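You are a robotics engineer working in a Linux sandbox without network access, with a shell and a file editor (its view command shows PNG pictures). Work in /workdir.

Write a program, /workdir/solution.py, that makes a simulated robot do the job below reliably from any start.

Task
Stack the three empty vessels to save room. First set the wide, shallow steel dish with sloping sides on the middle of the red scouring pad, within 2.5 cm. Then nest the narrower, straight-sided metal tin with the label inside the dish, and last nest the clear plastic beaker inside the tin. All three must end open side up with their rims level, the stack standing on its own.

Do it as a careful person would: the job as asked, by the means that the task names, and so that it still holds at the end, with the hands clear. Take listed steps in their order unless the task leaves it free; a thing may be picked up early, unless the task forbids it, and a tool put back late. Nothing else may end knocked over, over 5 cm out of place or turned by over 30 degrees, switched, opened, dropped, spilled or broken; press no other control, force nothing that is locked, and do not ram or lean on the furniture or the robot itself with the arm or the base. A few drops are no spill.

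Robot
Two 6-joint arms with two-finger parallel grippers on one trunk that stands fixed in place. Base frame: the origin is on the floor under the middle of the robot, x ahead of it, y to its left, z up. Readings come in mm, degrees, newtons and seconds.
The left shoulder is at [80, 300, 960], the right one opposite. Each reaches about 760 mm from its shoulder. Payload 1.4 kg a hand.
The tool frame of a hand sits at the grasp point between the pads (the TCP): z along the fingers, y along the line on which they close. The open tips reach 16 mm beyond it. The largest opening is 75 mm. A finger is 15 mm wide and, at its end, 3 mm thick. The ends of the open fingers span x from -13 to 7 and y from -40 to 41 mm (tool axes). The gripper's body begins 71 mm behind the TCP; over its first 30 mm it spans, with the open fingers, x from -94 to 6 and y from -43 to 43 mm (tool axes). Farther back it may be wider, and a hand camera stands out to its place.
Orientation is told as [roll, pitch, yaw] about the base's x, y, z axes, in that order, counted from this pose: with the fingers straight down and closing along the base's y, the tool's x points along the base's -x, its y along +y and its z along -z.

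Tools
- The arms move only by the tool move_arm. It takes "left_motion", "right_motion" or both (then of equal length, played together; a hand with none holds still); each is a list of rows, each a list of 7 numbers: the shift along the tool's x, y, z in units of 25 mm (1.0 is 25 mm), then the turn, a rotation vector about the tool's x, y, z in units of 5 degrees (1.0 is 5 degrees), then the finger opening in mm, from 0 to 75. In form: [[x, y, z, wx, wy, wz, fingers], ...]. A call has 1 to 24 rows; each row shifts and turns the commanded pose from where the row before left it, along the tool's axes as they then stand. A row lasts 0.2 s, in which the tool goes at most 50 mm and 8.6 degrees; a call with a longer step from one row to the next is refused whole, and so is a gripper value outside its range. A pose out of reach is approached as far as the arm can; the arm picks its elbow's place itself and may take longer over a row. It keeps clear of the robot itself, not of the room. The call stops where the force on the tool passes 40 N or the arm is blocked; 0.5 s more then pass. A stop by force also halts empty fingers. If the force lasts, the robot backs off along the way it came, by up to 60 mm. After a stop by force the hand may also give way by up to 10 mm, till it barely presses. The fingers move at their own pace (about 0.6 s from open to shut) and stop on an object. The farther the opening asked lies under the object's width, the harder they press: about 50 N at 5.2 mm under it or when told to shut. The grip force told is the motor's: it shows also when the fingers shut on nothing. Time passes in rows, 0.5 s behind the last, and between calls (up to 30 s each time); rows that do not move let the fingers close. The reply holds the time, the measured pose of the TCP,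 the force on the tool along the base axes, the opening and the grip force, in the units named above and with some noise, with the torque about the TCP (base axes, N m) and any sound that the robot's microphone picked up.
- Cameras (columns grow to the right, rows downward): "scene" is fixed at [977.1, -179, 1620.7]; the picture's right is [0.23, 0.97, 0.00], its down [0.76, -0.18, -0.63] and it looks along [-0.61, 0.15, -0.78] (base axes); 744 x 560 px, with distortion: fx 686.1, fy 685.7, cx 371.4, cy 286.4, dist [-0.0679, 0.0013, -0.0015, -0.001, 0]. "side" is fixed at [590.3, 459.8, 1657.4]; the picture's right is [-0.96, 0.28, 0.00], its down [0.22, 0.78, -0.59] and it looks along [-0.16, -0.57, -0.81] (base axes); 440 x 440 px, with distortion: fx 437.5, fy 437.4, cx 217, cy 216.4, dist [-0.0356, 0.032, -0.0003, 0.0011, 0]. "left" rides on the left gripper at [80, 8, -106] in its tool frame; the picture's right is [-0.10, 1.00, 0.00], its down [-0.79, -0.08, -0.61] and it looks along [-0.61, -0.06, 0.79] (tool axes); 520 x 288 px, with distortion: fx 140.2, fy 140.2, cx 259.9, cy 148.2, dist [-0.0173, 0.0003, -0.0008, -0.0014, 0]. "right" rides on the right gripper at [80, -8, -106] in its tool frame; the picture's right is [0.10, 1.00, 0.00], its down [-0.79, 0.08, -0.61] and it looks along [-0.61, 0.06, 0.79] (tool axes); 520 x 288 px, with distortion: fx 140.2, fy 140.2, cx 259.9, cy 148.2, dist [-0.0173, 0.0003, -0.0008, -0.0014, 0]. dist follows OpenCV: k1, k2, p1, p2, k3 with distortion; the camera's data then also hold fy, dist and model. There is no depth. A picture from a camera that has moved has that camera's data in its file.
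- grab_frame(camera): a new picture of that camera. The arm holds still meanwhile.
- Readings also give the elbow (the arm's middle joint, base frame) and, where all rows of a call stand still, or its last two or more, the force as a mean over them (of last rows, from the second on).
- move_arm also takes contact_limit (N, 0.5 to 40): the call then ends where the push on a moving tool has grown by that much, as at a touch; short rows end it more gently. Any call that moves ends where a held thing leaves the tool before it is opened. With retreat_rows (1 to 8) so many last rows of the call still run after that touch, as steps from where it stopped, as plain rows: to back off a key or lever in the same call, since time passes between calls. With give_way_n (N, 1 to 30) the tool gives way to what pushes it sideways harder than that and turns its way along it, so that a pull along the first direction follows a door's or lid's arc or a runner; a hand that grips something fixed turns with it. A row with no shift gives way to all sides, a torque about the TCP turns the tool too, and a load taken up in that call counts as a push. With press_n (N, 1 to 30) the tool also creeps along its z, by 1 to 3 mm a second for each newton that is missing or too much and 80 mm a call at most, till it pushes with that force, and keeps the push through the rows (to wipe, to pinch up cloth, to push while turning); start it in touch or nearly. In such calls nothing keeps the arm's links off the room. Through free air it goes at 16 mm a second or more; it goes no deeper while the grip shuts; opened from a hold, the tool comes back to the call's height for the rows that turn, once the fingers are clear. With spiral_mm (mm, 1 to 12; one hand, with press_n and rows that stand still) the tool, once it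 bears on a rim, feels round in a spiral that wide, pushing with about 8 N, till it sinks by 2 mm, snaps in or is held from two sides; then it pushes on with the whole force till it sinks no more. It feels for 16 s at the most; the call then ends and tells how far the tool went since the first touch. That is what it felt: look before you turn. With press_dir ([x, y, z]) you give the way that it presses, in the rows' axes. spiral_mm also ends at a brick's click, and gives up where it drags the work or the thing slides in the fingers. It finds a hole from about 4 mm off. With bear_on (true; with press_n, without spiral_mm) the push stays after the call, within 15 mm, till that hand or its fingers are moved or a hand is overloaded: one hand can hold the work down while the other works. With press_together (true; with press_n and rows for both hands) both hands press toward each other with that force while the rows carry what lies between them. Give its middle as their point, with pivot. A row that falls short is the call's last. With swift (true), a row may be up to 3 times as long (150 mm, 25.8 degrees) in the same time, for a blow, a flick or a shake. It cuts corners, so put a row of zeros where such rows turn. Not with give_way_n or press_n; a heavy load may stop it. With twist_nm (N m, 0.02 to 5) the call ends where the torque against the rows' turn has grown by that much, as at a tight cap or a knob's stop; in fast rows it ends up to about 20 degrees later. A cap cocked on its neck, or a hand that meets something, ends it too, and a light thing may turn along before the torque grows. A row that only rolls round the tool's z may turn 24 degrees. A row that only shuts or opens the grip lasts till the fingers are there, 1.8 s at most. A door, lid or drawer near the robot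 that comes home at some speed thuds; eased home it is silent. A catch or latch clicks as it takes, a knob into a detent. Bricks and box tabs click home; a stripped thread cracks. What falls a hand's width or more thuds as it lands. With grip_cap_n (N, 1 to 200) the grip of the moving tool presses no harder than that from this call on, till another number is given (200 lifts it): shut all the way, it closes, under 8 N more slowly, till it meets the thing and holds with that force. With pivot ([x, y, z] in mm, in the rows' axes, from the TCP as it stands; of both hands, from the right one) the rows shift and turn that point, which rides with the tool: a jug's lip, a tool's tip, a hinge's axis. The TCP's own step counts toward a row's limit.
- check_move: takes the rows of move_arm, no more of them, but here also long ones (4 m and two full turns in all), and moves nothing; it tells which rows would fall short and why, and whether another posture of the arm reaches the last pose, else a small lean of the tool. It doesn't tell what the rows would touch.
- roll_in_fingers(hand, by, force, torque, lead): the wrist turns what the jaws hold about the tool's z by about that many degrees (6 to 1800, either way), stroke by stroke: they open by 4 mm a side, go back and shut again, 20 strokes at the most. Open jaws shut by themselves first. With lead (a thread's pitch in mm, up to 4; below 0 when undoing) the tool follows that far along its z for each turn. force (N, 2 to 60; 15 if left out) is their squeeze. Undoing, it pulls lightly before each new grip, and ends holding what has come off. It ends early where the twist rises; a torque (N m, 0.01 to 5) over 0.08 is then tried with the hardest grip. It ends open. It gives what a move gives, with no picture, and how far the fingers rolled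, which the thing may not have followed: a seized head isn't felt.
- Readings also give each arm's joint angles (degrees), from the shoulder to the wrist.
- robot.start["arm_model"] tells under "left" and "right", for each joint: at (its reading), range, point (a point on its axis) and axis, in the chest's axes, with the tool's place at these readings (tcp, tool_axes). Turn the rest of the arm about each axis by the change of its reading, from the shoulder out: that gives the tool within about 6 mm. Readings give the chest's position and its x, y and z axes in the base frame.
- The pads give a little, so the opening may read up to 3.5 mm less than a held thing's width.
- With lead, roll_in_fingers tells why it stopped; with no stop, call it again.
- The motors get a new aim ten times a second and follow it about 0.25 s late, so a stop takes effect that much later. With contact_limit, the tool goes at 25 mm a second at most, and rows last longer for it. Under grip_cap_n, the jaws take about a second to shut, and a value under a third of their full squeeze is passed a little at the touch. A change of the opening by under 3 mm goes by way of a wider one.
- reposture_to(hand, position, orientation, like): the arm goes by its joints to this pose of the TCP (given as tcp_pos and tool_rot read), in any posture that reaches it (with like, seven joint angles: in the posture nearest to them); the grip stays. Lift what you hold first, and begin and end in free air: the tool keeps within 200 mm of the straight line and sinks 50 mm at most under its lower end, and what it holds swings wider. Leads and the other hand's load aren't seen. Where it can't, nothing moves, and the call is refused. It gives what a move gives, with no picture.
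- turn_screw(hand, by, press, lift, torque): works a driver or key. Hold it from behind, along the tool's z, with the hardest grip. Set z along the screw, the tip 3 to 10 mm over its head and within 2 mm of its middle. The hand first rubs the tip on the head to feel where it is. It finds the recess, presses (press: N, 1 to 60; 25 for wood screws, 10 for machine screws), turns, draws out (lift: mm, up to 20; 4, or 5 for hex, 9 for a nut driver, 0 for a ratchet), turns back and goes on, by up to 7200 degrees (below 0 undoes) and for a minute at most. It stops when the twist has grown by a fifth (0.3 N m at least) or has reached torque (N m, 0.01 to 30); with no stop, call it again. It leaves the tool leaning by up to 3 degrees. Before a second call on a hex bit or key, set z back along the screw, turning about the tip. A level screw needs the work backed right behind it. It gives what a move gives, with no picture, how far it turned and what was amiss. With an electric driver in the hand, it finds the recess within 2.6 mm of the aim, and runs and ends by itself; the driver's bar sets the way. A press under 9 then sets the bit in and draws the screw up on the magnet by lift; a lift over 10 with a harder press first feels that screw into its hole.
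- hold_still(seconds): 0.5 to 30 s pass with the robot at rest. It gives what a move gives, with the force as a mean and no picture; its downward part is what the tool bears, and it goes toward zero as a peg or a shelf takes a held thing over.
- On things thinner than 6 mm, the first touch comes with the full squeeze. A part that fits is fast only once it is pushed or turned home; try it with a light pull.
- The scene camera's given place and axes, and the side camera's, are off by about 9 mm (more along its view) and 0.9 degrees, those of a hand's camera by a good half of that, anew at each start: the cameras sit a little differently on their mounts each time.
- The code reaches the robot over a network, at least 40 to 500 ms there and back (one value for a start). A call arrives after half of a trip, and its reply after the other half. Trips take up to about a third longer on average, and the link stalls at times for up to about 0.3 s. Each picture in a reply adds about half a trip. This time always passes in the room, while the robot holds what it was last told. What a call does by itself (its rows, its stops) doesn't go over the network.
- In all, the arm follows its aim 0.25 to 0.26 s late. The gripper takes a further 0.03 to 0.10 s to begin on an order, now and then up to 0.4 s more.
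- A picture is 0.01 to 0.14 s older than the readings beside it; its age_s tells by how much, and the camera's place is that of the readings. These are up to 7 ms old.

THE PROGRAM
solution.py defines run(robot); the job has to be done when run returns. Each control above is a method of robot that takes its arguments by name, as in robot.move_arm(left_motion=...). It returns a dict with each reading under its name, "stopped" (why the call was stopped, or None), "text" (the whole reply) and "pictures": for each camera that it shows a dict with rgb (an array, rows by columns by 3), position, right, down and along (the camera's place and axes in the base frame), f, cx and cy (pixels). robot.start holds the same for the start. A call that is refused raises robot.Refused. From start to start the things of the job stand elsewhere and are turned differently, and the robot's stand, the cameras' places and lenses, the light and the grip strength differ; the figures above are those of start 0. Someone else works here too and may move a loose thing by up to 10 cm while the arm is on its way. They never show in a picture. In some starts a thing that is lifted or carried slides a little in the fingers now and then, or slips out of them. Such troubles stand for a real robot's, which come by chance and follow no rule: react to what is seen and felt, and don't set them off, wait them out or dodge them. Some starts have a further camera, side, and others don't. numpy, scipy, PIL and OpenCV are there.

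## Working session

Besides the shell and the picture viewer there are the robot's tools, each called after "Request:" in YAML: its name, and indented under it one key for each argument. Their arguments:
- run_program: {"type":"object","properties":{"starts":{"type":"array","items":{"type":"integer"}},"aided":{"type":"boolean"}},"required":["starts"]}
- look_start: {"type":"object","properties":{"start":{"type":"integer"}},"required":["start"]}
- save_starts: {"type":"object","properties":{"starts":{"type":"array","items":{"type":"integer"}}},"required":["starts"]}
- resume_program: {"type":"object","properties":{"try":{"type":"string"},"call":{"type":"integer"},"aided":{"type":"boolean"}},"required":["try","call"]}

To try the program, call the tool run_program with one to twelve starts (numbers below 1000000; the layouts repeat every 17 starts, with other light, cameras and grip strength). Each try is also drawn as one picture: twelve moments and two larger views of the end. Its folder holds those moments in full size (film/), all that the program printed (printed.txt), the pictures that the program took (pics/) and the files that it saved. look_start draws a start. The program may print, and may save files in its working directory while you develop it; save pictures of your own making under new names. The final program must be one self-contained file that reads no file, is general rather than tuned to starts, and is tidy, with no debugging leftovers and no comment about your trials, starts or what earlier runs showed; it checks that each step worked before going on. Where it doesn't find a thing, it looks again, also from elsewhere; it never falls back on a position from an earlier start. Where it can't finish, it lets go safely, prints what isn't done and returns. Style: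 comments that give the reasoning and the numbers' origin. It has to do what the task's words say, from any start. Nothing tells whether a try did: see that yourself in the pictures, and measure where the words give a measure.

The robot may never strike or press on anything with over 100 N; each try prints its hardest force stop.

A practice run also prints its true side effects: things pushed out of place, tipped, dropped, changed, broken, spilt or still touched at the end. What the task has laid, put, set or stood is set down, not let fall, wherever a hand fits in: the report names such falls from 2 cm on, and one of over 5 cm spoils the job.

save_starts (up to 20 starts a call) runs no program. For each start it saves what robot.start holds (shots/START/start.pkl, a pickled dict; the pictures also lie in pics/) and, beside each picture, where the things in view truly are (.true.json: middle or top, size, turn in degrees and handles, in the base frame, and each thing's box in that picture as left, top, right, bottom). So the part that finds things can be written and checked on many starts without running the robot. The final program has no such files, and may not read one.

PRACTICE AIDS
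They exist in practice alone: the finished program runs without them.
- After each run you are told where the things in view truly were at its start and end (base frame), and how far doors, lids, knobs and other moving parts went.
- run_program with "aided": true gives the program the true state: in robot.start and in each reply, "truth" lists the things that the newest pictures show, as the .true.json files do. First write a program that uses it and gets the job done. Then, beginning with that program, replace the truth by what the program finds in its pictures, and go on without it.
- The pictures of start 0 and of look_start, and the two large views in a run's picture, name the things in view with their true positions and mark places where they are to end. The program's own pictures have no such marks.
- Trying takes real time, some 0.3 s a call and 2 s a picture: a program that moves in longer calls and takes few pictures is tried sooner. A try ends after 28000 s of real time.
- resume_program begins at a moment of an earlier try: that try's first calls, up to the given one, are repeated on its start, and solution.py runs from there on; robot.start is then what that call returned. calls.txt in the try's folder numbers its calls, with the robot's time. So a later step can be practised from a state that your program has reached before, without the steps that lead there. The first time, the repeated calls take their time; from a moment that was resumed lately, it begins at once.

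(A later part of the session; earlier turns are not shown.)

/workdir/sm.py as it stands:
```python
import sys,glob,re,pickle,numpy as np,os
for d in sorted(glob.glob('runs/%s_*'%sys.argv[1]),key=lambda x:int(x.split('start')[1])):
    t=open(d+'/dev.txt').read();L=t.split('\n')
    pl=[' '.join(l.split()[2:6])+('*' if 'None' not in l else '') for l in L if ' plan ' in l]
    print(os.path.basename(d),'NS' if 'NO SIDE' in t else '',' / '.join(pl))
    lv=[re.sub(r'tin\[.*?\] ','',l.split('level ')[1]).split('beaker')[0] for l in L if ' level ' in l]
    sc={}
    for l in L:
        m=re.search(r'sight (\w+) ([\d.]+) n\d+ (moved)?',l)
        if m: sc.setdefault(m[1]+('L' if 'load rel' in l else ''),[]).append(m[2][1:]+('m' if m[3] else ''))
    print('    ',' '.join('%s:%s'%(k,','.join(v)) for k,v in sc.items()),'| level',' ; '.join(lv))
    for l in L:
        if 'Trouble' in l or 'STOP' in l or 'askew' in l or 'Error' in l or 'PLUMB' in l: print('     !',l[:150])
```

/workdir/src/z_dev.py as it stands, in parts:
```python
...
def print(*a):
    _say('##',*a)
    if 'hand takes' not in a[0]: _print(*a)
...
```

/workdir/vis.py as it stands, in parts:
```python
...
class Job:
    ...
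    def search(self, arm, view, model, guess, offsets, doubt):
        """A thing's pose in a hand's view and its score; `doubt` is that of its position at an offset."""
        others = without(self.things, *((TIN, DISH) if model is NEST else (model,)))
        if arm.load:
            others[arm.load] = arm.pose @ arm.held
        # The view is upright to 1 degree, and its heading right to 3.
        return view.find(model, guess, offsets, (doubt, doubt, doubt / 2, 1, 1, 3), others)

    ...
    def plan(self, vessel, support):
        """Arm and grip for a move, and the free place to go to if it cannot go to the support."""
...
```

Request:
run_program:
  starts: [49,50,51,52,53,54,55,56,57,59,60,61]
  aided: true

```text
start 49: the program ran to its end; ended at 221 s after 106 calls; force stops 0; side effects: none; picture: runs/014_start49/film.png
truly, at the start (base frame, mm): weighing dish middle [648.0, -130.0, 820.0], turned -84.0 degrees; scouring pad middle [527.0, 88.0, 805.0], turned -162.0 degrees; scrap tin middle [503.0, -195.0, 828.0], turned 47.0 degrees; degreaser beaker middle [485.0, 239.0, 843.0], turned 6.0 degrees; nail brush middle [575.0, 387.0, 817.0], turned -90.0 degrees; jaws drawer middle [652.0, 185.0, 687.0], slid to 0.0 (shut 0.0, open 420.0); green start button middle [736.0, -435.0, 850.0], slid to -0.0 (shut 0.0, open 4.0); black stop button middle [736.0, -485.0, 850.0], slid to -0.0 (shut 0.0, open 4.0); blue count clear button middle [736.0, -535.0, 850.0], slid to -0.0 (shut 0.0, open 4.0); collets drawer middle [652.0, 185.0, 557.0], slid to 0.0 (shut 0.0, open 420.0)
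truly, at the end (base frame, mm): weighing dish middle [525.0, 93.0, 829.0], turned -42.0 degrees; scouring pad middle [527.0, 88.0, 804.0], turned -162.0 degrees; scrap tin middle [525.0, 93.0, 853.0], turned 84.0 degrees; degreaser beaker middle [534.0, 86.0, 871.0], turned -10.0 degrees; nail brush middle [575.0, 387.0, 817.0], turned -90.0 degrees; green start button middle [736.0, -435.0, 850.0], slid to -0.0 (shut 0.0, open 4.0); black stop button middle [736.0, -485.0, 850.0], slid to -0.0 (shut 0.0, open 4.0)
truly, parts that move: jaws drawer slides from 0 (shut) to 420 (open) mm: 0 at the start, 0 to 0 on the way, 0 at the end; green start button slides from 0 (shut) to 4 (open) mm: -0 at the start, -0 to -0 on the way, -0 at the end; black stop button slides from 0 (shut) to 4 (open) mm: -0 at the start, -0 to -0 on the way, -0 at the end; blue count clear button slides from 0 (shut) to 4 (open) mm: -0 at the start, -0 to -0 on the way, -0 at the end; collets drawer slides from 0 (shut) to 420 (open) mm: 0 at the start, 0 to 0 on the way, 0 at the end; narrow cupboard door turns from 0 (shut) to 100 (open) degrees: 0 at the start, 0 to 0 on the way, 0 at the end
The three vessels are stacked on the pad.

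start 50: the program ran to its end; ended at 654 s after 267 calls; force stops 0; side effects: none; picture: runs/014_start50/film.png
truly, at the start (base frame, mm): weighing dish middle [564.0, 63.0, 820.0], turned 52.0 degrees; scouring pad middle [563.0, 248.0, 805.0], turned 177.0 degrees; scrap tin middle [672.0, -100.0, 828.0], turned 55.0 degrees; degreaser beaker middle [568.0, 386.0, 843.0], turned -31.0 degrees; nail brush middle [625.0, 494.0, 817.0], turned -90.0 degrees; jaws drawer middle [702.0, 235.0, 687.0], slid to 0.0 (shut 0.0, open 420.0); green start button middle [786.0, -385.0, 850.0], slid to -0.0 (shut 0.0, open 4.0); black stop button middle [786.0, -435.0, 850.0], slid to -0.0 (shut 0.0, open 4.0); blue count clear button middle [786.0, -485.0, 850.0], slid to -0.0 (shut 0.0, open 4.0)
truly, at the end (base frame, mm): weighing dish middle [561.0, 258.0, 829.0], turned 62.0 degrees; scouring pad middle [565.0, 248.0, 804.0], turned 177.0 degrees; scrap tin middle [560.0, 259.0, 853.0], turned 71.0 degrees; degreaser beaker middle [560.0, 258.0, 872.0], turned -48.0 degrees; nail brush middle [625.0, 494.0, 817.0], turned -90.0 degrees
truly, parts that move: jaws drawer slides from 0 (shut) to 420 (open) mm: 0 at the start, 0 to 0 on the way, 0 at the end; green start button slides from 0 (shut) to 4 (open) mm: -0 at the start, -0 to -0 on the way, -0 at the end; black stop button slides from 0 (shut) to 4 (open) mm: -0 at the start, -0 to -0 on the way, -0 at the end; blue count clear button slides from 0 (shut) to 4 (open) mm: -0 at the start, -0 to -0 on the way, -0 at the end; collets drawer slides from 0 (shut) to 420 (open) mm: 0 at the start, 0 to 0 on the way, 0 at the end; cell light switch turns from 0 (shut) to 90 (open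) degrees: 90 at the start, 90 to 90 on the way, 90 at the end
The tin lies 6 degrees askew.
Trouble: the left camera does not see the beaker.
Trouble: the left camera does not see the beaker.
Trouble: the left camera does not see the beaker.
The three vessels are stacked on the pad.

start 51: the program ran to its end; ended at 288 s after 138 calls; force stops 0; side effects: none; picture: runs/014_start51/film.png
truly, at the start (base frame, mm): weighing dish middle [501.0, -82.0, 820.0], turned 2.0 degrees; scouring pad middle [564.0, 78.0, 805.0], turned -170.0 degrees; scrap tin middle [558.0, -290.0, 828.0], turned -41.0 degrees; degreaser beaker middle [570.0, 225.0, 843.0], turned -91.0 degrees; nail brush middle [639.0, 370.0, 817.0], turned -90.0 degrees; jaws drawer middle [652.0, 235.0, 687.0], slid to 0.0 (shut 0.0, open 420.0); green start button middle [736.0, -385.0, 850.0], slid to -0.0 (shut 0.0, open 4.0); black stop button middle [736.0, -435.0, 850.0], slid to -0.0 (shut 0.0, open 4.0); blue count clear button middle [736.0, -485.0, 850.0], slid to -0.0 (shut 0.0, open 4.0); cell light switch middle [732.0, -556.0, 852.0], turned to 90.0 degrees (shut 0.0, open 90.0); collets drawer middle [652.0, 235.0, 557.0], slid to 0.0 (shut 0.0, open 420.0); console emergency stop middle [719.0, -600.0, 935.0], slid to 0.0 (shut 0.0, open 8.0)
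truly, at the end (base frame, mm): weighing dish middle [569.0, 80.0, 829.0], turned 14.0 degrees; scouring pad middle [564.0, 78.0, 804.0], turned -170.0 degrees; scrap tin middle [569.0, 80.0, 853.0], turned -31.0 degrees; degreaser beaker middle [577.0, 78.0, 872.0], turned -104.0 degrees; nail brush middle [639.0, 370.0, 817.0], turned -90.0 degrees; green start button middle [736.0, -385.0, 850.0], slid to -0.0 (shut 0.0, open 4.0); black stop button middle [736.0, -435.0, 850.0], slid to -0.0 (shut 0.0, open 4.0); jaws drawer middle [652.0, 235.0, 687.0], slid to 0.0 (shut 0.0, open 420.0)
truly, parts that move: jaws drawer slides from 0 (shut) to 420 (open) mm: 0 at the start, 0 to 0 on the way, 0 at the end; green start button slides from 0 (shut) to 4 (open) mm: -0 at the start, -0 to -0 on the way, -0 at the end; black stop button slides from 0 (shut) to 4 (open) mm: -0 at the start, -0 to -0 on the way, -0 at the end; blue count clear button slides from 0 (shut) to 4 (open) mm: -0 at the start, -0 to -0 on the way, -0 at the end; cell light switch turns from 0 (shut) to 90 (open) degrees: 90 at the start, 90 to 90 on the way, 90 at the end; collets drawer slides from 0 (shut) to 420 (open) mm: 0 at the start, 0 to 0 on the way, 0 at the end; console emergency stop slides from 0 (shut) to 8 (open) mm: 0 at the start, 0 to 0 on the way, 0 at the end; narrow cupboard door turns from 0 (shut) to 100 (open) degrees: 0 at the start, 0 to 0 on the way, 0 at the end
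Trouble: the tin is not in the fingers.
Trouble: the right arm was stopped in row 1 (right hand): the held thing left the tool; the commanded pose is now the measured one.
The three vessels are stacked on the pad.

start 52: the program ran to its end; ended at 308 s after 162 calls; force stops 0; side effects: none; picture: runs/014_start52/film.png
truly, at the start (base frame, mm): weighing dish middle [543.0, -193.0, 820.0], turned 171.0 degrees; scouring pad middle [682.0, -31.0, 805.0], turned 149.0 degrees; scrap tin middle [655.0, -461.0, 828.0], turned -10.0 degrees; degreaser beaker middle [537.0, 63.0, 843.0], turned 148.0 degrees; nail brush middle [625.0, 228.0, 817.0], turned -90.0 degrees; jaws drawer middle [702.0, 235.0, 687.0], slid to 0.0 (shut 0.0, open 420.0); green start button middle [786.0, -385.0, 850.0], slid to -0.0 (shut 0.0, open 4.0); black stop button middle [786.0, -435.0, 850.0], slid to -0.0 (shut 0.0, open 4.0); blue count clear button middle [786.0, -485.0, 850.0], slid to -0.0 (shut 0.0, open 4.0)
truly, at the end (base frame, mm): weighing dish middle [688.0, -28.0, 829.0], turned 156.0 degrees; scouring pad middle [682.0, -31.0, 804.0], turned 149.0 degrees; scrap tin middle [688.0, -28.0, 853.0], turned -17.0 degrees; degreaser beaker middle [696.0, -24.0, 872.0], turned 135.0 degrees; nail brush middle [625.0, 228.0, 817.0], turned -90.0 degrees
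truly, parts that move: jaws drawer slides from 0 (shut) to 420 (open) mm: 0 at the start, 0 to 0 on the way, 0 at the end; green start button slides from 0 (shut) to 4 (open) mm: -0 at the start, -0 to -0 on the way, -0 at the end; black stop button slides from 0 (shut) to 4 (open) mm: -0 at the start, -0 to -0 on the way, -0 at the end; blue count clear button slides from 0 (shut) to 4 (open) mm: -0 at the start, -0 to -0 on the way, -0 at the end; cell light switch turns from 0 (shut) to 90 (open) degrees: 90 at the start, 90 to 90 on the way, 90 at the end; console emergency stop slides from 0 (shut) to 8 (open) mm: 0 at the start, 0 to 0 on the way, 0 at the end; narrow cupboard door turns from 0 (shut) to 100 (open) degrees: 0 at the start, 0 to 0 on the way, 0 at the end; collets drawer slides from 0 (shut) to 420 (open) mm: 0 at the start, 0 to 0 on the way, 0 at the end
Trouble: the right hand does not get the tin to its place.
The three vessels are stacked on the pad.

start 53: the program ran to its end; ended at 289 s after 131 calls; force stops 0; side effects: none; picture: runs/014_start53/film.png
truly, at the start (base frame, mm): weighing dish middle [522.0, -25.0, 820.0], turned -122.0 degrees; scouring pad middle [505.0, 179.0, 805.0], turned 82.0 degrees; scrap tin middle [649.0, -228.0, 828.0], turned 80.0 degrees; degreaser beaker middle [556.0, 330.0, 843.0], turned -178.0 degrees; nail brush middle [575.0, 440.0, 817.0], turned -90.0 degrees; jaws drawer middle [652.0, 185.0, 687.0], slid to 0.0 (shut 0.0, open 420.0); green start button middle [736.0, -435.0, 850.0], slid to -0.0 (shut 0.0, open 4.0); black stop button middle [736.0, -485.0, 850.0], slid to -0.0 (shut 0.0, open 4.0); blue count clear button middle [736.0, -535.0, 850.0], slid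 to -0.0 (shut 0.0, open 4.0); collets drawer middle [652.0, 185.0, 557.0], slid to 0.0 (shut 0.0, open 420.0)
truly, at the end (base frame, mm): weighing dish middle [512.0, 179.0, 829.0], turned -96.0 degrees; scouring pad middle [506.0, 179.0, 804.0], turned 82.0 degrees; scrap tin middle [512.0, 179.0, 853.0], turned 93.0 degrees; degreaser beaker middle [515.0, 180.0, 872.0], turned 164.0 degrees; nail brush middle [575.0, 440.0, 817.0], turned -90.0 degrees; green start button middle [736.0, -435.0, 850.0], slid to -0.0 (shut 0.0, open 4.0)
truly, parts that move: jaws drawer slides from 0 (shut) to 420 (open) mm: 0 at the start, 0 to 0 on the way, 0 at the end; green start button slides from 0 (shut) to 4 (open) mm: -0 at the start, -0 to -0 on the way, -0 at the end; black stop button slides from 0 (shut) to 4 (open) mm: -0 at the start, -0 to -0 on the way, -0 at the end; blue count clear button slides from 0 (shut) to 4 (open) mm: -0 at the start, -0 to -0 on the way, -0 at the end; collets drawer slides from 0 (shut) to 420 (open) mm: 0 at the start, 0 to 0 on the way, 0 at the end; cell light switch turns from 0 (shut) to 90 (open) degrees: 90 at the start, 90 to 90 on the way, 90 at the end; console emergency stop slides from 0 (shut) to 8 (open) mm: 0 at the start, 0 to 0 on the way, 0 at the end; main switch turns from 0 (shut) to 90 (open) degrees: 90 at the start, 90 to 90 on the way, 90 at the end
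Trouble: the right arm was stopped in row 9 (right hand): the held thing left the tool; the commanded pose is now the measured one.
The three vessels are stacked on the pad.

start 54: the program ran to its end; ended at 240 s after 101 calls; force stops 0; side effects: none; picture: runs/014_start54/film.png
truly, at the start (base frame, mm): weighing dish middle [529.0, -94.0, 820.0], turned -177.0 degrees; scouring pad middle [616.0, 60.0, 805.0], turned 12.0 degrees; scrap tin middle [584.0, -332.0, 828.0], turned -6.0 degrees; degreaser beaker middle [546.0, 177.0, 843.0], turned -29.0 degrees; nail brush middle [575.0, 338.0, 817.0], turned -90.0 degrees; jaws drawer middle [652.0, 285.0, 687.0], slid to 0.0 (shut 0.0, open 420.0); green start button middle [736.0, -335.0, 850.0], slid to -0.0 (shut 0.0, open 4.0); black stop button middle [736.0, -385.0, 850.0], slid to -0.0 (shut 0.0, open 4.0); blue count clear button middle [736.0, -435.0, 850.0], slid to -0.0 (shut 0.0, open 4.0); cell light switch middle [732.0, -506.0, 852.0], turned to 90.0 degrees (shut 0.0, open 90.0); console emergency stop middle [719.0, -550.0, 935.0], slid to 0.0 (shut 0.0, open 8.0); collets drawer middle [652.0, 285.0, 557.0], slid to 0.0 (shut 0.0, open 420.0); main switch middle [732.0, -581.0, 852.0], turned to 90.0 degrees (shut 0.0, open 90.0)
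truly, at the end (base frame, mm): weighing dish middle [621.0, 61.0, 829.0], turned -166.0 degrees; scouring pad middle [617.0, 60.0, 804.0], turned 12.0 degrees; scrap tin middle [621.0, 61.0, 853.0], turned 59.0 degrees; degreaser beaker middle [629.0, 60.0, 872.0], turned -30.0 degrees; nail brush middle [575.0, 338.0, 817.0], turned -90.0 degrees; black stop button middle [736.0, -385.0, 850.0], slid to -0.0 (shut 0.0, open 4.0); green start button middle [736.0, -335.0, 850.0], slid to -0.0 (shut 0.0, open 4.0); console emergency stop middle [719.0, -550.0, 935.0], slid to 0.0 (shut 0.0, open 8.0); blue count clear button middle [736.0, -435.0, 850.0], slid to -0.0 (shut 0.0, open 4.0); jaws drawer middle [652.0, 285.0, 687.0], slid to 0.0 (shut 0.0, open 420.0); cell light switch middle [732.0, -506.0, 852.0], turned to 90.0 degrees (shut 0.0, open 90.0)
truly, parts that move: jaws drawer slides from 0 (shut) to 420 (open) mm: 0 at the start, 0 to 0 on the way, 0 at the end; green start button slides from 0 (shut) to 4 (open) mm: -0 at the start, -0 to -0 on the way, -0 at the end; black stop button slides from 0 (shut) to 4 (open) mm: -0 at the start, -0 to -0 on the way, -0 at the end; blue count clear button slides from 0 (shut) to 4 (open) mm: -0 at the start, -0 to -0 on the way, -0 at the end; cell light switch turns from 0 (shut) to 90 (open) degrees: 90 at the start, 90 to 90 on the way, 90 at the end; console emergency stop slides from 0 (shut) to 8 (open) mm: 0 at the start, 0 to 0 on the way, 0 at the end; collets drawer slides from 0 (shut) to 420 (open) mm: 0 at the start, 0 to 0 on the way, 0 at the end; main switch turns from 0 (shut) to 90 (open) degrees: 90 at the start, 90 to 90 on the way, 90 at the end
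The three vessels are stacked on the pad.

start 55: the program ran to its end; ended at 222 s after 96 calls; force stops 0; side effects: none; picture: runs/014_start55/film.png
truly, at the start (base frame, mm): weighing dish middle [667.0, -269.0, 820.0], turned -26.0 degrees; scouring pad middle [584.0, -75.0, 805.0], turned -22.0 degrees; scrap tin middle [675.0, -446.0, 828.0], turned -98.0 degrees; degreaser beaker middle [559.0, 90.0, 843.0], turned -178.0 degrees; nail brush middle [625.0, 183.0, 817.0], turned -90.0 degrees; jaws drawer middle [702.0, 235.0, 687.0], slid to 0.0 (shut 0.0, open 420.0); green start button middle [786.0, -385.0, 850.0], slid to -0.0 (shut 0.0, open 4.0); black stop button middle [786.0, -435.0, 850.0], slid to -0.0 (shut 0.0, open 4.0); blue count clear button middle [786.0, -485.0, 850.0], slid to -0.0 (shut 0.0, open 4.0)
truly, at the end (base frame, mm): weighing dish middle [587.0, -70.0, 829.0], turned -15.0 degrees; scouring pad middle [585.0, -74.0, 804.0], turned -22.0 degrees; scrap tin middle [587.0, -71.0, 853.0], turned -73.0 degrees; degreaser beaker middle [597.0, -70.0, 872.0], turned 168.0 degrees; nail brush middle [625.0, 183.0, 817.0], turned -90.0 degrees
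truly, parts that move: jaws drawer slides from 0 (shut) to 420 (open) mm: 0 at the start, 0 to 0 on the way, 0 at the end; green start button slides from 0 (shut) to 4 (open) mm: -0 at the start, -0 to -0 on the way, -0 at the end; black stop button slides from 0 (shut) to 4 (open) mm: -0 at the start, -0 to -0 on the way, -0 at the end; blue count clear button slides from 0 (shut) to 4 (open) mm: -0 at the start, -0 to -0 on the way, -0 at the end; cell light switch turns from 0 (shut) to 90 (open) degrees: 90 at the start, 90 to 90 on the way, 90 at the end; console emergency stop slides from 0 (shut) to 8 (open) mm: 0 at the start, 0 to 0 on the way, 0 at the end; main switch turns from 0 (shut) to 90 (open) degrees: 90 at the start, 90 to 90 on the way, 90 at the end; narrow cupboard door turns from 0 (shut) to 100 (open) degrees: 0 at the start, 0 to 0 on the way, 0 at the end
The three vessels are stacked on the pad.

start 56: the program ran to its end; ended at 272 s after 131 calls; force stops 0; side effects: none; picture: runs/014_start56/film.png
truly, at the start (base frame, mm): weighing dish middle [602.0, -21.0, 820.0], turned -80.0 degrees; scouring pad middle [589.0, 195.0, 805.0], turned 96.0 degrees; scrap tin middle [553.0, -205.0, 828.0], turned -150.0 degrees; degreaser beaker middle [710.0, 464.0, 843.0], turned 142.0 degrees; nail brush middle [625.0, 490.0, 817.0], turned -90.0 degrees; jaws drawer middle [702.0, 235.0, 687.0], slid to 0.0 (shut 0.0, open 420.0); green start button middle [786.0, -385.0, 850.0], slid to -0.0 (shut 0.0, open 4.0); black stop button middle [786.0, -435.0, 850.0], slid to -0.0 (shut 0.0, open 4.0); blue count clear button middle [786.0, -485.0, 850.0], slid to -0.0 (shut 0.0, open 4.0)
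truly, at the end (base frame, mm): weighing dish middle [596.0, 194.0, 829.0], turned -66.0 degrees; scouring pad middle [590.0, 195.0, 804.0], turned 96.0 degrees; scrap tin middle [595.0, 194.0, 853.0], turned -104.0 degrees; degreaser beaker middle [606.0, 190.0, 872.0], turned 96.0 degrees; nail brush middle [625.0, 490.0, 817.0], turned -90.0 degrees
truly, parts that move: jaws drawer slides from 0 (shut) to 420 (open) mm: 0 at the start, 0 to 0 on the way, 0 at the end; green start button slides from 0 (shut) to 4 (open) mm: -0 at the start, -0 to -0 on the way, -0 at the end; black stop button slides from 0 (shut) to 4 (open) mm: -0 at the start, -0 to -0 on the way, -0 at the end; blue count clear button slides from 0 (shut) to 4 (open) mm: -0 at the start, -0 to -0 on the way, -0 at the end; collets drawer slides from 0 (shut) to 420 (open) mm: 0 at the start, 0 to 0 on the way, 0 at the end; narrow cupboard door turns from 0 (shut) to 100 (open) degrees: 0 at the start, 0 to 0 on the way, 0 at the end
The three vessels are stacked on the pad.

start 57: the program ran to its end; ended at 276 s after 111 calls; force stops 0; side effects: none; picture: runs/014_start57/film.png
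truly, at the start (base frame, mm): weighing dish middle [648.0, -365.0, 820.0], turned 55.0 degrees; scouring pad middle [632.0, -132.0, 805.0], turned 108.0 degrees; scrap tin middle [500.0, -505.0, 828.0], turned 164.0 degrees; degreaser beaker middle [501.0, -11.0, 843.0], turned 111.0 degrees; nail brush middle [575.0, 129.0, 817.0], turned -90.0 degrees; jaws drawer middle [652.0, 185.0, 687.0], slid to 0.0 (shut 0.0, open 420.0); green start button middle [736.0, -435.0, 850.0], slid to -0.0 (shut 0.0, open 4.0); black stop button middle [736.0, -485.0, 850.0], slid to -0.0 (shut 0.0, open 4.0); blue count clear button middle [736.0, -535.0, 850.0], slid to -0.0 (shut 0.0, open 4.0); collets drawer middle [652.0, 185.0, 557.0], slid to 0.0 (shut 0.0, open 420.0)
truly, at the end (base frame, mm): weighing dish middle [641.0, -130.0, 829.0], turned 87.0 degrees; scouring pad middle [634.0, -132.0, 804.0], turned 108.0 degrees; scrap tin middle [641.0, -130.0, 853.0], turned -133.0 degrees; degreaser beaker middle [648.0, -129.0, 872.0], turned 94.0 degrees; nail brush middle [575.0, 129.0, 817.0], turned -90.0 degrees; green start button middle [736.0, -435.0, 850.0], slid to -0.0 (shut 0.0, open 4.0); black stop button middle [736.0, -485.0, 850.0], slid to -0.0 (shut 0.0, open 4.0)
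truly, parts that move: jaws drawer slides from 0 (shut) to 420 (open) mm: 0 at the start, 0 to 0 on the way, 0 at the end; green start button slides from 0 (shut) to 4 (open) mm: -0 at the start, -0 to -0 on the way, -0 at the end; black stop button slides from 0 (shut) to 4 (open) mm: -0 at the start, -0 to -0 on the way, -0 at the end; blue count clear button slides from 0 (shut) to 4 (open) mm: -0 at the start, -0 to -0 on the way, -0 at the end; collets drawer slides from 0 (shut) to 420 (open) mm: 0 at the start, 0 to 0 on the way, 0 at the end; cell light switch turns from 0 (shut) to 90 (open) degrees: 90 at the start, 90 to 90 on the way, 90 at the end; console emergency stop slides from 0 (shut) to 8 (open) mm: 0 at the start, 0 to 0 on the way, 0 at the end; main switch turns from 0 (shut) to 90 (open) degrees: 90 at the start, 90 to 90 on the way, 90 at the end
The three vessels are stacked on the pad.

start 59: the program ran to its end; ended at 198 s after 96 calls; force stops 0; side effects: none; picture: runs/014_start59/film.png
truly, at the start (base frame, mm): weighing dish middle [550.0, -80.0, 820.0], turned 170.0 degrees; scouring pad middle [571.0, 74.0, 805.0], turned -19.0 degrees; scrap tin middle [440.0, -281.0, 828.0], turned 74.0 degrees; degreaser beaker middle [551.0, 254.0, 843.0], turned 18.0 degrees; nail brush middle [570.0, 370.0, 817.0], turned -90.0 degrees; jaws drawer middle [602.0, 235.0, 687.0], slid to 0.0 (shut 0.0, open 420.0); green start button middle [686.0, -385.0, 850.0], slid to -0.0 (shut 0.0, open 4.0); black stop button middle [686.0, -435.0, 850.0], slid to -0.0 (shut 0.0, open 4.0); blue count clear button middle [686.0, -485.0, 850.0], slid to -0.0 (shut 0.0, open 4.0); cell light switch middle [682.0, -556.0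, 852.0], turned to 90.0 degrees (shut 0.0, open 90.0); collets drawer middle [602.0, 235.0, 557.0], slid to 0.0 (shut 0.0, open 420.0); console emergency stop middle [669.0, -600.0, 935.0], slid to 0.0 (shut 0.0, open 8.0); main switch middle [682.0, -631.0, 852.0], turned to 90.0 degrees (shut 0.0, open 90.0)
truly, at the end (base frame, mm): weighing dish middle [581.0, 77.0, 829.0], turned 175.0 degrees; scouring pad middle [572.0, 75.0, 804.0], turned -19.0 degrees; scrap tin middle [581.0, 77.0, 853.0], turned 81.0 degrees; degreaser beaker middle [590.0, 72.0, 872.0], turned 0.0 degrees; nail brush middle [570.0, 370.0, 817.0], turned -90.0 degrees; green start button middle [686.0, -385.0, 850.0], slid to -0.0 (shut 0.0, open 4.0); black stop button middle [686.0, -435.0, 850.0], slid to -0.0 (shut 0.0, open 4.0); blue count clear button middle [686.0, -485.0, 850.0], slid to -0.0 (shut 0.0, open 4.0); console emergency stop middle [669.0, -600.0, 935.0], slid to 0.0 (shut 0.0, open 8.0); jaws drawer middle [602.0, 235.0, 687.0], slid to 0.0 (shut 0.0, open 420.0); cell light switch middle [682.0, -556.0, 852.0], turned to 90.0 degrees (shut 0.0, open 90.0)
truly, parts that move: jaws drawer slides from 0 (shut) to 420 (open) mm: 0 at the start, 0 to 0 on the way, 0 at the end; green start button slides from 0 (shut) to 4 (open) mm: -0 at the start, -0 to -0 on the way, -0 at the end; black stop button slides from 0 (shut) to 4 (open) mm: -0 at the start, -0 to -0 on the way, -0 at the end; blue count clear button slides from 0 (shut) to 4 (open) mm: -0 at the start, -0 to -0 on the way, -0 at the end; cell light switch turns from 0 (shut) to 90 (open) degrees: 90 at the start, 90 to 90 on the way, 90 at the end; collets drawer slides from 0 (shut) to 420 (open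) mm: 0 at the start, 0 to 0 on the way, 0 at the end; console emergency stop slides from 0 (shut) to 8 (open) mm: 0 at the start, 0 to 0 on the way, 0 at the end; main switch turns from 0 (shut) to 90 (open) degrees: 90 at the start, 90 to 90 on the way, 90 at the end
The three vessels are stacked on the pad.

start 60: the program ran to its end; ended at 227 s after 118 calls; force stops 0; side effects: none; picture: runs/014_start60/film.png
truly, at the start (base frame, mm): weighing dish middle [518.0, -261.0, 820.0], turned -10.0 degrees; scouring pad middle [589.0, -101.0, 805.0], turned 23.0 degrees; scrap tin middle [558.0, -426.0, 828.0], turned 161.0 degrees; degreaser beaker middle [586.0, 29.0, 843.0], turned 97.0 degrees; nail brush middle [575.0, 135.0, 817.0], turned -90.0 degrees; jaws drawer middle [652.0, 185.0, 687.0], slid to 0.0 (shut 0.0, open 420.0); green start button middle [736.0, -435.0, 850.0], slid to -0.0 (shut 0.0, open 4.0); black stop button middle [736.0, -485.0, 850.0], slid to -0.0 (shut 0.0, open 4.0); blue count clear button middle [736.0, -535.0, 850.0], slid to -0.0 (shut 0.0, open 4.0); collets drawer middle [652.0, 185.0, 557.0], slid to 0.0 (shut 0.0, open 420.0)
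truly, at the end (base frame, mm): weighing dish middle [594.0, -99.0, 829.0], turned 13.0 degrees; scouring pad middle [591.0, -101.0, 804.0], turned 23.0 degrees; scrap tin middle [594.0, -99.0, 853.0], turned -159.0 degrees; degreaser beaker middle [602.0, -98.0, 872.0], turned 88.0 degrees; nail brush middle [575.0, 135.0, 817.0], turned -90.0 degrees; green start button middle [736.0, -435.0, 850.0], slid to -0.0 (shut 0.0, open 4.0); black stop button middle [736.0, -485.0, 850.0], slid to -0.0 (shut 0.0, open 4.0)
truly, parts that move: jaws drawer slides from 0 (shut) to 420 (open) mm: 0 at the start, 0 to 0 on the way, 0 at the end; green start button slides from 0 (shut) to 4 (open) mm: -0 at the start, -0 to -0 on the way, -0 at the end; black stop button slides from 0 (shut) to 4 (open) mm: -0 at the start, -0 to -0 on the way, -0 at the end; blue count clear button slides from 0 (shut) to 4 (open) mm: -0 at the start, -0 to -0 on the way, -0 at the end; collets drawer slides from 0 (shut) to 420 (open) mm: 0 at the start, 0 to 0 on the way, 0 at the end; cell light switch turns from 0 (shut) to 90 (open) degrees: 90 at the start, 90 to 90 on the way, 90 at the end; console emergency stop slides from 0 (shut) to 8 (open) mm: 0 at the start, 0 to 0 on the way, 0 at the end; narrow cupboard door turns from 0 (shut) to 100 (open) degrees: 0 at the start, 0 to 0 on the way, 0 at the end
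The three vessels are stacked on the pad.

start 61: the program ran to its end; ended at 265 s after 115 calls; force stops 0; side effects: none; picture: runs/014_start61/film.png
truly, at the start (base frame, mm): weighing dish middle [651.0, 79.0, 820.0], turned -117.0 degrees; scouring pad middle [614.0, 237.0, 805.0], turned 179.0 degrees; scrap tin middle [580.0, -67.0, 828.0], turned 104.0 degrees; degreaser beaker middle [636.0, 372.0, 843.0], turned 68.0 degrees; nail brush middle [575.0, 506.0, 817.0], turned -90.0 degrees; jaws drawer middle [652.0, 285.0, 687.0], slid to 0.0 (shut 0.0, open 420.0); green start button middle [736.0, -335.0, 850.0], slid to -0.0 (shut 0.0, open 4.0); black stop button middle [736.0, -385.0, 850.0], slid to -0.0 (shut 0.0, open 4.0); blue count clear button middle [736.0, -435.0, 850.0], slid to -0.0 (shut 0.0, open 4.0); cell light switch middle [732.0, -506.0, 852.0], turned to 90.0 degrees (shut 0.0, open 90.0); console emergency stop middle [719.0, -550.0, 935.0], slid to 0.0 (shut 0.0, open 8.0); collets drawer middle [652.0, 285.0, 557.0], slid to 0.0 (shut 0.0, open 420.0); main switch middle [732.0, -581.0, 852.0], turned to 90.0 degrees (shut 0.0, open 90.0)
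truly, at the end (base frame, mm): weighing dish middle [621.0, 238.0, 829.0], turned -96.0 degrees; scouring pad middle [616.0, 237.0, 804.0], turned 179.0 degrees; scrap tin middle [620.0, 238.0, 853.0], turned 129.0 degrees; degreaser beaker middle [620.0, 236.0, 872.0], turned 47.0 degrees; nail brush middle [575.0, 506.0, 817.0], turned -90.0 degrees; black stop button middle [736.0, -385.0, 850.0], slid to -0.0 (shut 0.0, open 4.0); console emergency stop middle [719.0, -550.0, 935.0], slid to 0.0 (shut 0.0, open 8.0); green start button middle [736.0, -335.0, 850.0], slid to -0.0 (shut 0.0, open 4.0); blue count clear button middle [736.0, -435.0, 850.0], slid to -0.0 (shut 0.0, open 4.0); cell light switch middle [732.0, -506.0, 852.0], turned to 90.0 degrees (shut 0.0, open 90.0)
truly, parts that move: jaws drawer slides from 0 (shut) to 420 (open) mm: 0 at the start, 0 to 0 on the way, 0 at the end; green start button slides from 0 (shut) to 4 (open) mm: -0 at the start, -0 to -0 on the way, -0 at the end; black stop button slides from 0 (shut) to 4 (open) mm: -0 at the start, -0 to -0 on the way, -0 at the end; blue count clear button slides from 0 (shut) to 4 (open) mm: -0 at the start, -0 to -0 on the way, -0 at the end; cell light switch turns from 0 (shut) to 90 (open) degrees: 90 at the start, 90 to 90 on the way, 90 at the end; console emergency stop slides from 0 (shut) to 8 (open) mm: 0 at the start, 0 to 0 on the way, 0 at the end; collets drawer slides from 0 (shut) to 420 (open) mm: 0 at the start, 0 to 0 on the way, 0 at the end; main switch turns from 0 (shut) to 90 (open) degrees: 90 at the start, 90 to 90 on the way, 90 at the end
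The three vessels are stacked on the pad.
```

```bash
cd /workdir && python sm.py 014 | cut -c1-420; for s in 51 53; do grep -B5 -A3 -m1 "Trouble" runs/014_start$s/dev.txt | cut -c1-200; done
```

```text
014_start49  dish right 1 50 / tin right 1 50 / beaker left 0 40
     dish:.36,.53 padL:.79 tin:.70,.63 dishL:.71,.72,.72 beaker:.73,.67 tinL:.53,.59,.55 | level 0.61 tilt 1.7 nest 0.65 [ 3.  8. -1.] t2  ; 0.51 tilt 2.5 nest 0.57 [-4.  2.  1.] t1 
014_start50  dish left -1 40 / dish left -1 45 / tin right -1 55* / tin left -1 40 / beaker left 0 40 / beaker left 0 40* / beaker left 0 40* / beaker left 0 40* / beaker left 0 40* / tin left 1 40 / beaker left 0 40
     dish:.47,.51m,.45,.52 padL:.74 tin:.75,.71,.75,.64,.32,.35 dishL:.74,.71,.64,.68 beaker:.58,.44,.35,.31,.30,.29,.51,.44 tinL:.44,.41,.40,.38,.39,.55,.39 | level 0.54 tilt 1.0 nest 0.53 [ 3.  2. -1.] t1  ; 0.35 tilt 5.7 nest 0.37 [ 3. -1. -3.] t5  ; 0.52 tilt 0.3 nest 0.51 [ 6. -4. -1.] t1  ; 0.38 tilt 3.1 nest 0.42 [ 3.  0. -2.] t3 
     !  309.4 ## The tin lies 6 degrees askew.
     !  314.0 ## Trouble: the left camera does not see the beaker.
     !  373.9 ## Trouble: the left camera does not see the beaker.
     !  423.0 ## Trouble: the left camera does not see the beaker.
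014_start51 NS dish left -1 40 / tin right -1 50 / tin right -1 50 / beaker left 0 45
     dish:.43,.49 padL:.74 tin:.68,.65,.67,.62 dishL:.73,.75,.72,.75,.74 beaker:.51,.42 tinL:.50,.45,.41 | level 0.53 tilt 0.9 nest 0.60 [-5.  0.  4.] t1  ; 0.41 tilt 1.3 nest 0.55 [-4.  1.  2.] t0 
     !   96.6 ## Trouble: the tin is not in the fingers.
     !   97.7 STOPPED stopped in row 1 (right hand): the held thing left the tool; the commanded pose is now the measured one
     !   97.7 ## Trouble: the right arm was stopped in row 1 (right hand): the held thing left the tool; the commanded pose is now the measured one.
014_start52  dish right -1 55 / tin right -1 60 / tin right -1 60 / beaker right 0 70
     dish:.56,.58 padL:.80 tin:.73,.59,.74,.59 dishL:.67,.72,.72,.70,.74,.69,.62,.71,.72 beaker:.73,.70 tinL:.53,.44,.43,.42 | level 0.52 tilt 0.9 nest 0.57 [-3.  3. -2.] t1  ; 0.38 tilt 1.3 nest 0.53 [-5. -3. -1.] t1 
     !  124.7 ## Trouble: the right hand does not get the tin to its place.
014_start53  dish left 1 40 / tin right -1 55 / tin right -1 55 / beaker left 0 40
     dish:.53,.56 padL:.89 tin:.69,.61,.67,.59 dishL:.74,.75,.74 beaker:.66,.62 tinL:.53,.37 | level 0.58 tilt 2.0 nest 0.58 [-5.  2.  1.] t2  ; 0.38 tilt 4.6 nest 0.50 [-0. -0. -3.] t1 
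     !  110.5 STOPPED stopped in row 9 (right hand): the held thing left the tool; the commanded pose is now the measured one
     !  110.5 ## Trouble: the right arm was stopped in row 9 (right hand): the held thing left the tool; the commanded pose is now the measured one.
014_start54 NS dish left -1 45 / tin right 1 55 / beaker left 0 55
     dish:.52,.59 padL:.73 tin:.76,.72 dishL:.70,.71,.72 beaker:.68,.41 tinL:.60,.58,.61 | level 0.49 tilt 2.0 nest 0.58 [-6. -1. -1.] t1  ; 0.41 tilt 2.6 nest 0.55 [-8. -2.  0.] t1 
014_start55 NS dish right -1 45 / tin right -1 55 / beaker right 0 55
     dish:.50,.53 padL:.83 tin:.76,.64 dishL:.79,.77 beaker:.73,.63 tinL:.58,.57,.60 | level 0.63 tilt 1.5 nest 0.62 [-1. -2.  2.] t2  ; 0.43 tilt 2.3 nest 0.52 [-2. -1.  2.] t2 
014_start56  dish left -1 50 / tin right 1 40* / tin left -1 40 / beaker left 0 70
     dish:.51,.55 padL:.89 tin:.68,.55,.75,.64 dishL:.85,.86,.85 beaker:.79,.78 tinL:.56,.47,.52 | level 0.64 tilt 1.2 nest 0.64 [-4. -1.  0.] t1  ; 0.46 tilt 1.1 nest 0.56 [-8.  0.  6.] t1 
014_start57  dish right 1 45 / tin right -1 45 / tin right 1 45 / beaker right 0 50
     dish:.48,.56 padL:.88 tin:.72,.73m,.70,.64 dishL:.78,.80,.81 beaker:.58,.50 tinL:.61,.57 | level 0.56 tilt 0.4 nest 0.60 [ 2.  3. -3.] t1  ; 0.42 tilt 0.0 nest 0.52 [-1.  2. -2.] t1 
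014_start59 NS dish left -1 50 / tin right -1 55 / beaker left 0 50
     dish:.54,.57 padL:.87 tin:.72,.62 dishL:.60,.72 beaker:.74,.67 tinL:.55,.56 | level 0.58 tilt 1.6 nest 0.52 [-7.  2.  4.] t1  ; 0.42 tilt 1.0 nest 0.45 [-3.  2.  2.] t1 
014_start60  dish right 1 40 / dish right 1 40 / tin right 1 40 / beaker right 0 50
     dish:.55,.75m,.61,.65 padL:.90 tin:.75,.65 dishL:.83,.76,.78 beaker:.82,.62 tinL:.63,.58,.59 | level 0.58 tilt 1.0 nest 0.61 [-3.  5. -3.] t1  ; 0.45 tilt 1.4 nest 0.54 [-5.  3.  1.] t2 
014_start61  dish left -1 50 / tin left 1 50 / beaker left 0 45 / beaker left 0 45
     dish:.53,.55 padL:.88 tin:.81,.72 dishL:.73,.73,.73 beaker:.73,.64m,.78,.61 tinL:.49,.49 | level 0.48 tilt 1.5 nest 0.56 [-1. -3. -1.] t1  ; 0.39 tilt 4.3 nest 0.48 [-2.  0.  3.] t2 
  89.2  sight tin 0.65 n3  corr [-0.3  3.1 -0.4] [-0. -0. -0.] off [ -3.  11. -17.] [-0.7  4.2  1.4]  tin[558, -290, 800, 855] t0
  89.2 ## The right hand takes the tin to the dish.
  91.2   settle n1 [ 0.2 -0.2  0.8] 0.3 st331
  93.2   settle n0 [0.  1.2 0.3] 0.2 st322
  94.7   fingers 0 -> 4.6 moved [ 0.4 -0.1  0.3] dish[569, 80, 809, 850] t0 tin[567, -290, 800, 858] t2 beaker[570, 225, 800, 885] t0
  96.6 ## Trouble: the tin is not in the fingers.
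  97.7 STOPPED stopped in row 1 (right hand): the held thing left the tool; the commanded pose is now the measured one
  97.7 ## Trouble: the right arm was stopped in row 1 (right hand): the held thing left the tool; the commanded pose is now the measured one.
  99.0   fingers 0 -> 0.0 moved [0.  0.  0.1] dish[569, 80, 809, 850] t0 tin[563, -289, 800, 855] t0 beaker[570, 225, 800, 885] t0
 102.5   settle n1 [-0.3 -0.7 -0.9] 0.3 st396
 104.5   settle n0 [ 0.1  0.7 -0.4] 0.2 st389
 106.0   fingers 0 -> 6.0 moved [2.2 0.9 2.5] dish[511, 176, 809, 850] t0 tin[658, -227, 800, 858] t2 beaker[556, 330, 800, 885] t0
 107.8  load 0.52 w 5.8 d [-2.2 -2.5  1.5] [-1.3 -3.4 -0.3] tin[655, -228, 815, 875] t2
 110.5 STOPPED stopped in row 9 (right hand): the held thing left the tool; the commanded pose is now the measured one
 110.5 ## Trouble: the right arm was stopped in row 9 (right hand): the held thing left the tool; the commanded pose is now the measured one.
 111.8   fingers 0 -> 0.0 moved [ 0.1 -0.5  0. ] dish[511, 176, 809, 850] t0 tin[643, -196, 800, 855] t0 beaker[556, 330, 800, 885] t0
 114.9   fingers 20.0 -> 19.9 moved [0.  0.  0.1] dish[511, 176, 809, 850] t0 tin[643, -196, 800, 855] t0 beaker[556, 330, 800, 885] t0
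 121.0   went right [ 0.5 -2.6  2.7] 0.8
```

```bash
cd /workdir && cat > t_gr.py <<'EOF'
import sys,glob,re
rows=[]
for d in sorted(glob.glob('runs/01[0-9]_*'))if len(sys.argv)<3 else sorted(glob.glob('runs/%s_*'%sys.argv[2])):
    L=open(d+'/dev.txt').read().split('\n');last=None
    V=sys.argv[1]
    for i,l in enumerate(L):
        if ' plan ' in l: plan=l.split()[2:6]
        m=re.search(r'sight %s.*%s\[(.*?)\]'%(V,V),l)
        if m and 'load rel' not in l: last=eval(m[1])
        m=re.search(r'fingers 0 -> ([\d.]+) moved (\[.*?\]).*%s\[(.*?)\] t(\d+)'%V,l)
        if m and plan[0]==V and 'settle' in L[i-1]:
            p=eval(m[3]);nx=L[i+1]
            n=re.search(r'load ([\d.]+) w ([\d.]+) d (\[.*?\]) (\[.*?\]) \w+\[(.*?)\] t(\d+)',nx)
            slip=any('not in the f' in x or 'left the' in x for x in L[i+1:i+4])
            rows.append((plan[2],int(plan[3]),'%s %s %s %s w%s push %d %d t%s | %s %s'%(d[5:].replace('_start','/'),plan[1][0],plan[2],plan[3],m[1],p[0]-last[0],p[1]-last[1],m[4],(' '.join(n[3].split())+' z%d t%s'%(eval(n[5])[2],n[6])) if n else '','SLIP' if slip else '')))
for r in sorted(rows): print(r[2])
EOF
python t_gr.py tin
```

```text
011/39 l -1 40 w4.1 push 1 -3 t2 | [-2.4 -1.2 1.2] z870 t1 
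011/39 l -1 40 w4.1 push 8 0 t1 | [-2.3 -1.1 4.4] z819 t2 
014/50 l -1 40 w5.0 push 3 -3 t0 | [-5.1 -1.2 -0.8] z818 t1 
014/56 l -1 40 w4.9 push 4 -8 t1 | [-3.4 -1.9 5.1] z818 t2 
011/39 l -1 45 w4.9 push 3 -3 t1 | [-3.4 -1.3 2.6] z821 t1 
010/14 r -1 50 w5.5 push 9 0 t2 |  SLIP
011/38 r -1 50 w5.1 push 7 -2 t2 | [-2.1 -0.8 4.6] z816 t2 
011/41 r -1 50 w5.1 push 6 -3 t1 | [-5.2 -2.9 -1.5] z823 t1 
011/58 r -1 50 w5.0 push 5 -1 t1 | [-5.3 -2.3 1.6] z823 t1 
014/51 r -1 50 w4.6 push 9 0 t2 |  SLIP
014/51 r -1 50 w4.8 push 12 -1 t2 | [-5.5 -2.1 3.3] z820 t2 
013/42 r -1 55 w5.9 push 6 -1 t2 | [-2.3 -2.7 -0.2] z824 t3 
014/50 r -1 55 w5.5 push 4 1 t1 | [-4.1 -2.7 -1.3] z817 t2 
014/53 r -1 55 w5.5 push 7 -1 t1 | [-2.1 -2.8 -0.4] z815 t2 
014/53 r -1 55 w6.0 push 9 1 t2 | [-2.2 -2.5 1.5] z815 t2 SLIP
014/55 r -1 55 w5.4 push 6 -6 t1 | [-3.2 -2. 0.6] z817 t1 
014/59 r -1 55 w6.2 push 7 0 t1 | [-4. -2. 0.5] z822 t3 
012/35 r -1 60 w6.8 push 3 -4 t0 | [-3.2 -3.8 -1.9] z816 t1 
013/35 r -1 60 w6.5 push 6 -3 t1 | [-3.7 -3.4 -0.3] z818 t1 
013/46 r -1 60 w5.8 push 4 -5 t1 | [-2.7 -2.1 5.1] z814 t1 
014/52 r -1 60 w5.6 push 7 -6 t2 | [-3.2 -2.9 3.4] z816 t2 
014/52 r -1 60 w5.6 push 7 -6 t2 | [-3.7 -2.6 2.2] z820 t1 
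010/11 r 1 40 w4.4 push 5 2 t1 | [-5.1 1.7 2.2] z824 t1 
010/5 r 1 40 w4.4 push 6 2 t1 | [-2.7 2.4 0.1] z823 t0 
011/39 r 1 40 w4.5 push 4 0 t1 | [-3.2 1.5 0.4] z823 t1 
011/44 l 1 40 w4.6 push 4 -1 t3 | [-4.1 0.5 4.2] z868 t2 
012/39 l 1 40 w4.9 push 8 -2 t1 | [-4.1 0.4 3. ] z818 t2 
012/39 r 1 40 w4.1 push 5 4 t1 | [-3.9 1.8 1.5] z823 t1 
013/43 r 1 40 w3.9 push 7 1 t1 | [-3.9 2. 2.2] z821 t1 
013/45 r 1 40 w4.4 push 4 1 t1 | [-2.7 1.4 3.7] z824 t0 
014/50 l 1 40 w3.7 push -4 3 t7 | [-0.6 0.1 12.4] z866 t5 
014/56 r 1 40 w4.1 push 4 4 t1 | [-3.8 2. 0.9] z823 t1 
014/60 r 1 40 w4.0 push 5 3 t1 | [-2.7 1.3 2.9] z823 t1 
010/5 l 1 45 w5.3 push 5 -2 t1 | [-3.8 0.9 2.4] z816 t2 
010/6 r 1 45 w4.8 push 9 -3 t2 | [-4.2 1.4 5. ] z823 t2 
011/44 l 1 45 w4.2 push 4 1 t0 | [-1. 1.6 2.5] z819 t1 
013/40 r 1 45 w5.1 push 5 -2 t1 | [-4.4 1.5 3.8] z821 t2 
014/57 r 1 45 w5.2 push 7 -1 t1 | [-4.8 1.5 1.7] z822 t1 
010/14 r 1 50 w5.5 push 9 3 t1 | [-5.1 1.9 3.4] z817 t2 
011/44 l 1 50 w5.9 push 4 -6 t1 | [-2.4 1.2 4.1] z840 t2 SLIP
012/58 r 1 50 w5.0 push 11 2 t2 | [-5.9 1.1 4.9] z824 t1 
013/48 r 1 50 w4.7 push 6 0 t2 | [-1.8 2.2 1.7] z821 t1 
014/49 r 1 50 w4.9 push 8 2 t1 | [-4. 1.4 5.1] z824 t2 
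014/61 l 1 50 w5.4 push 5 -1 t1 | [-3.7 1.6 1.9] z812 t2 
010/13 r 1 55 w4.9 push 10 -3 t2 | [-3.2 1.8 4.5] z819 t1 
010/7 r 1 55 w5.4 push 6 1 t0 | [-1.8 1.6 2.4] z820 t2 
011/44 l 1 55 w6.3 push 9 -6 t2 | [-4.1 2.9 0.2] z814 t3 
012/36 r 1 55 w5.1 push 11 5 t1 | [-2.5 1.7 6.8] z815 t2 
012/37 r 1 55 w6.0 push 11 2 t2 | [-3. 2.1 3.7] z819 t3 
013/47 r 1 55 w5.9 push 9 0 t2 | [-3.4 2.7 -0.7] z818 t2 
014/54 r 1 55 w5.8 push 5 3 t1 | [-4.1 3.2 -3.3] z822 t2 
```

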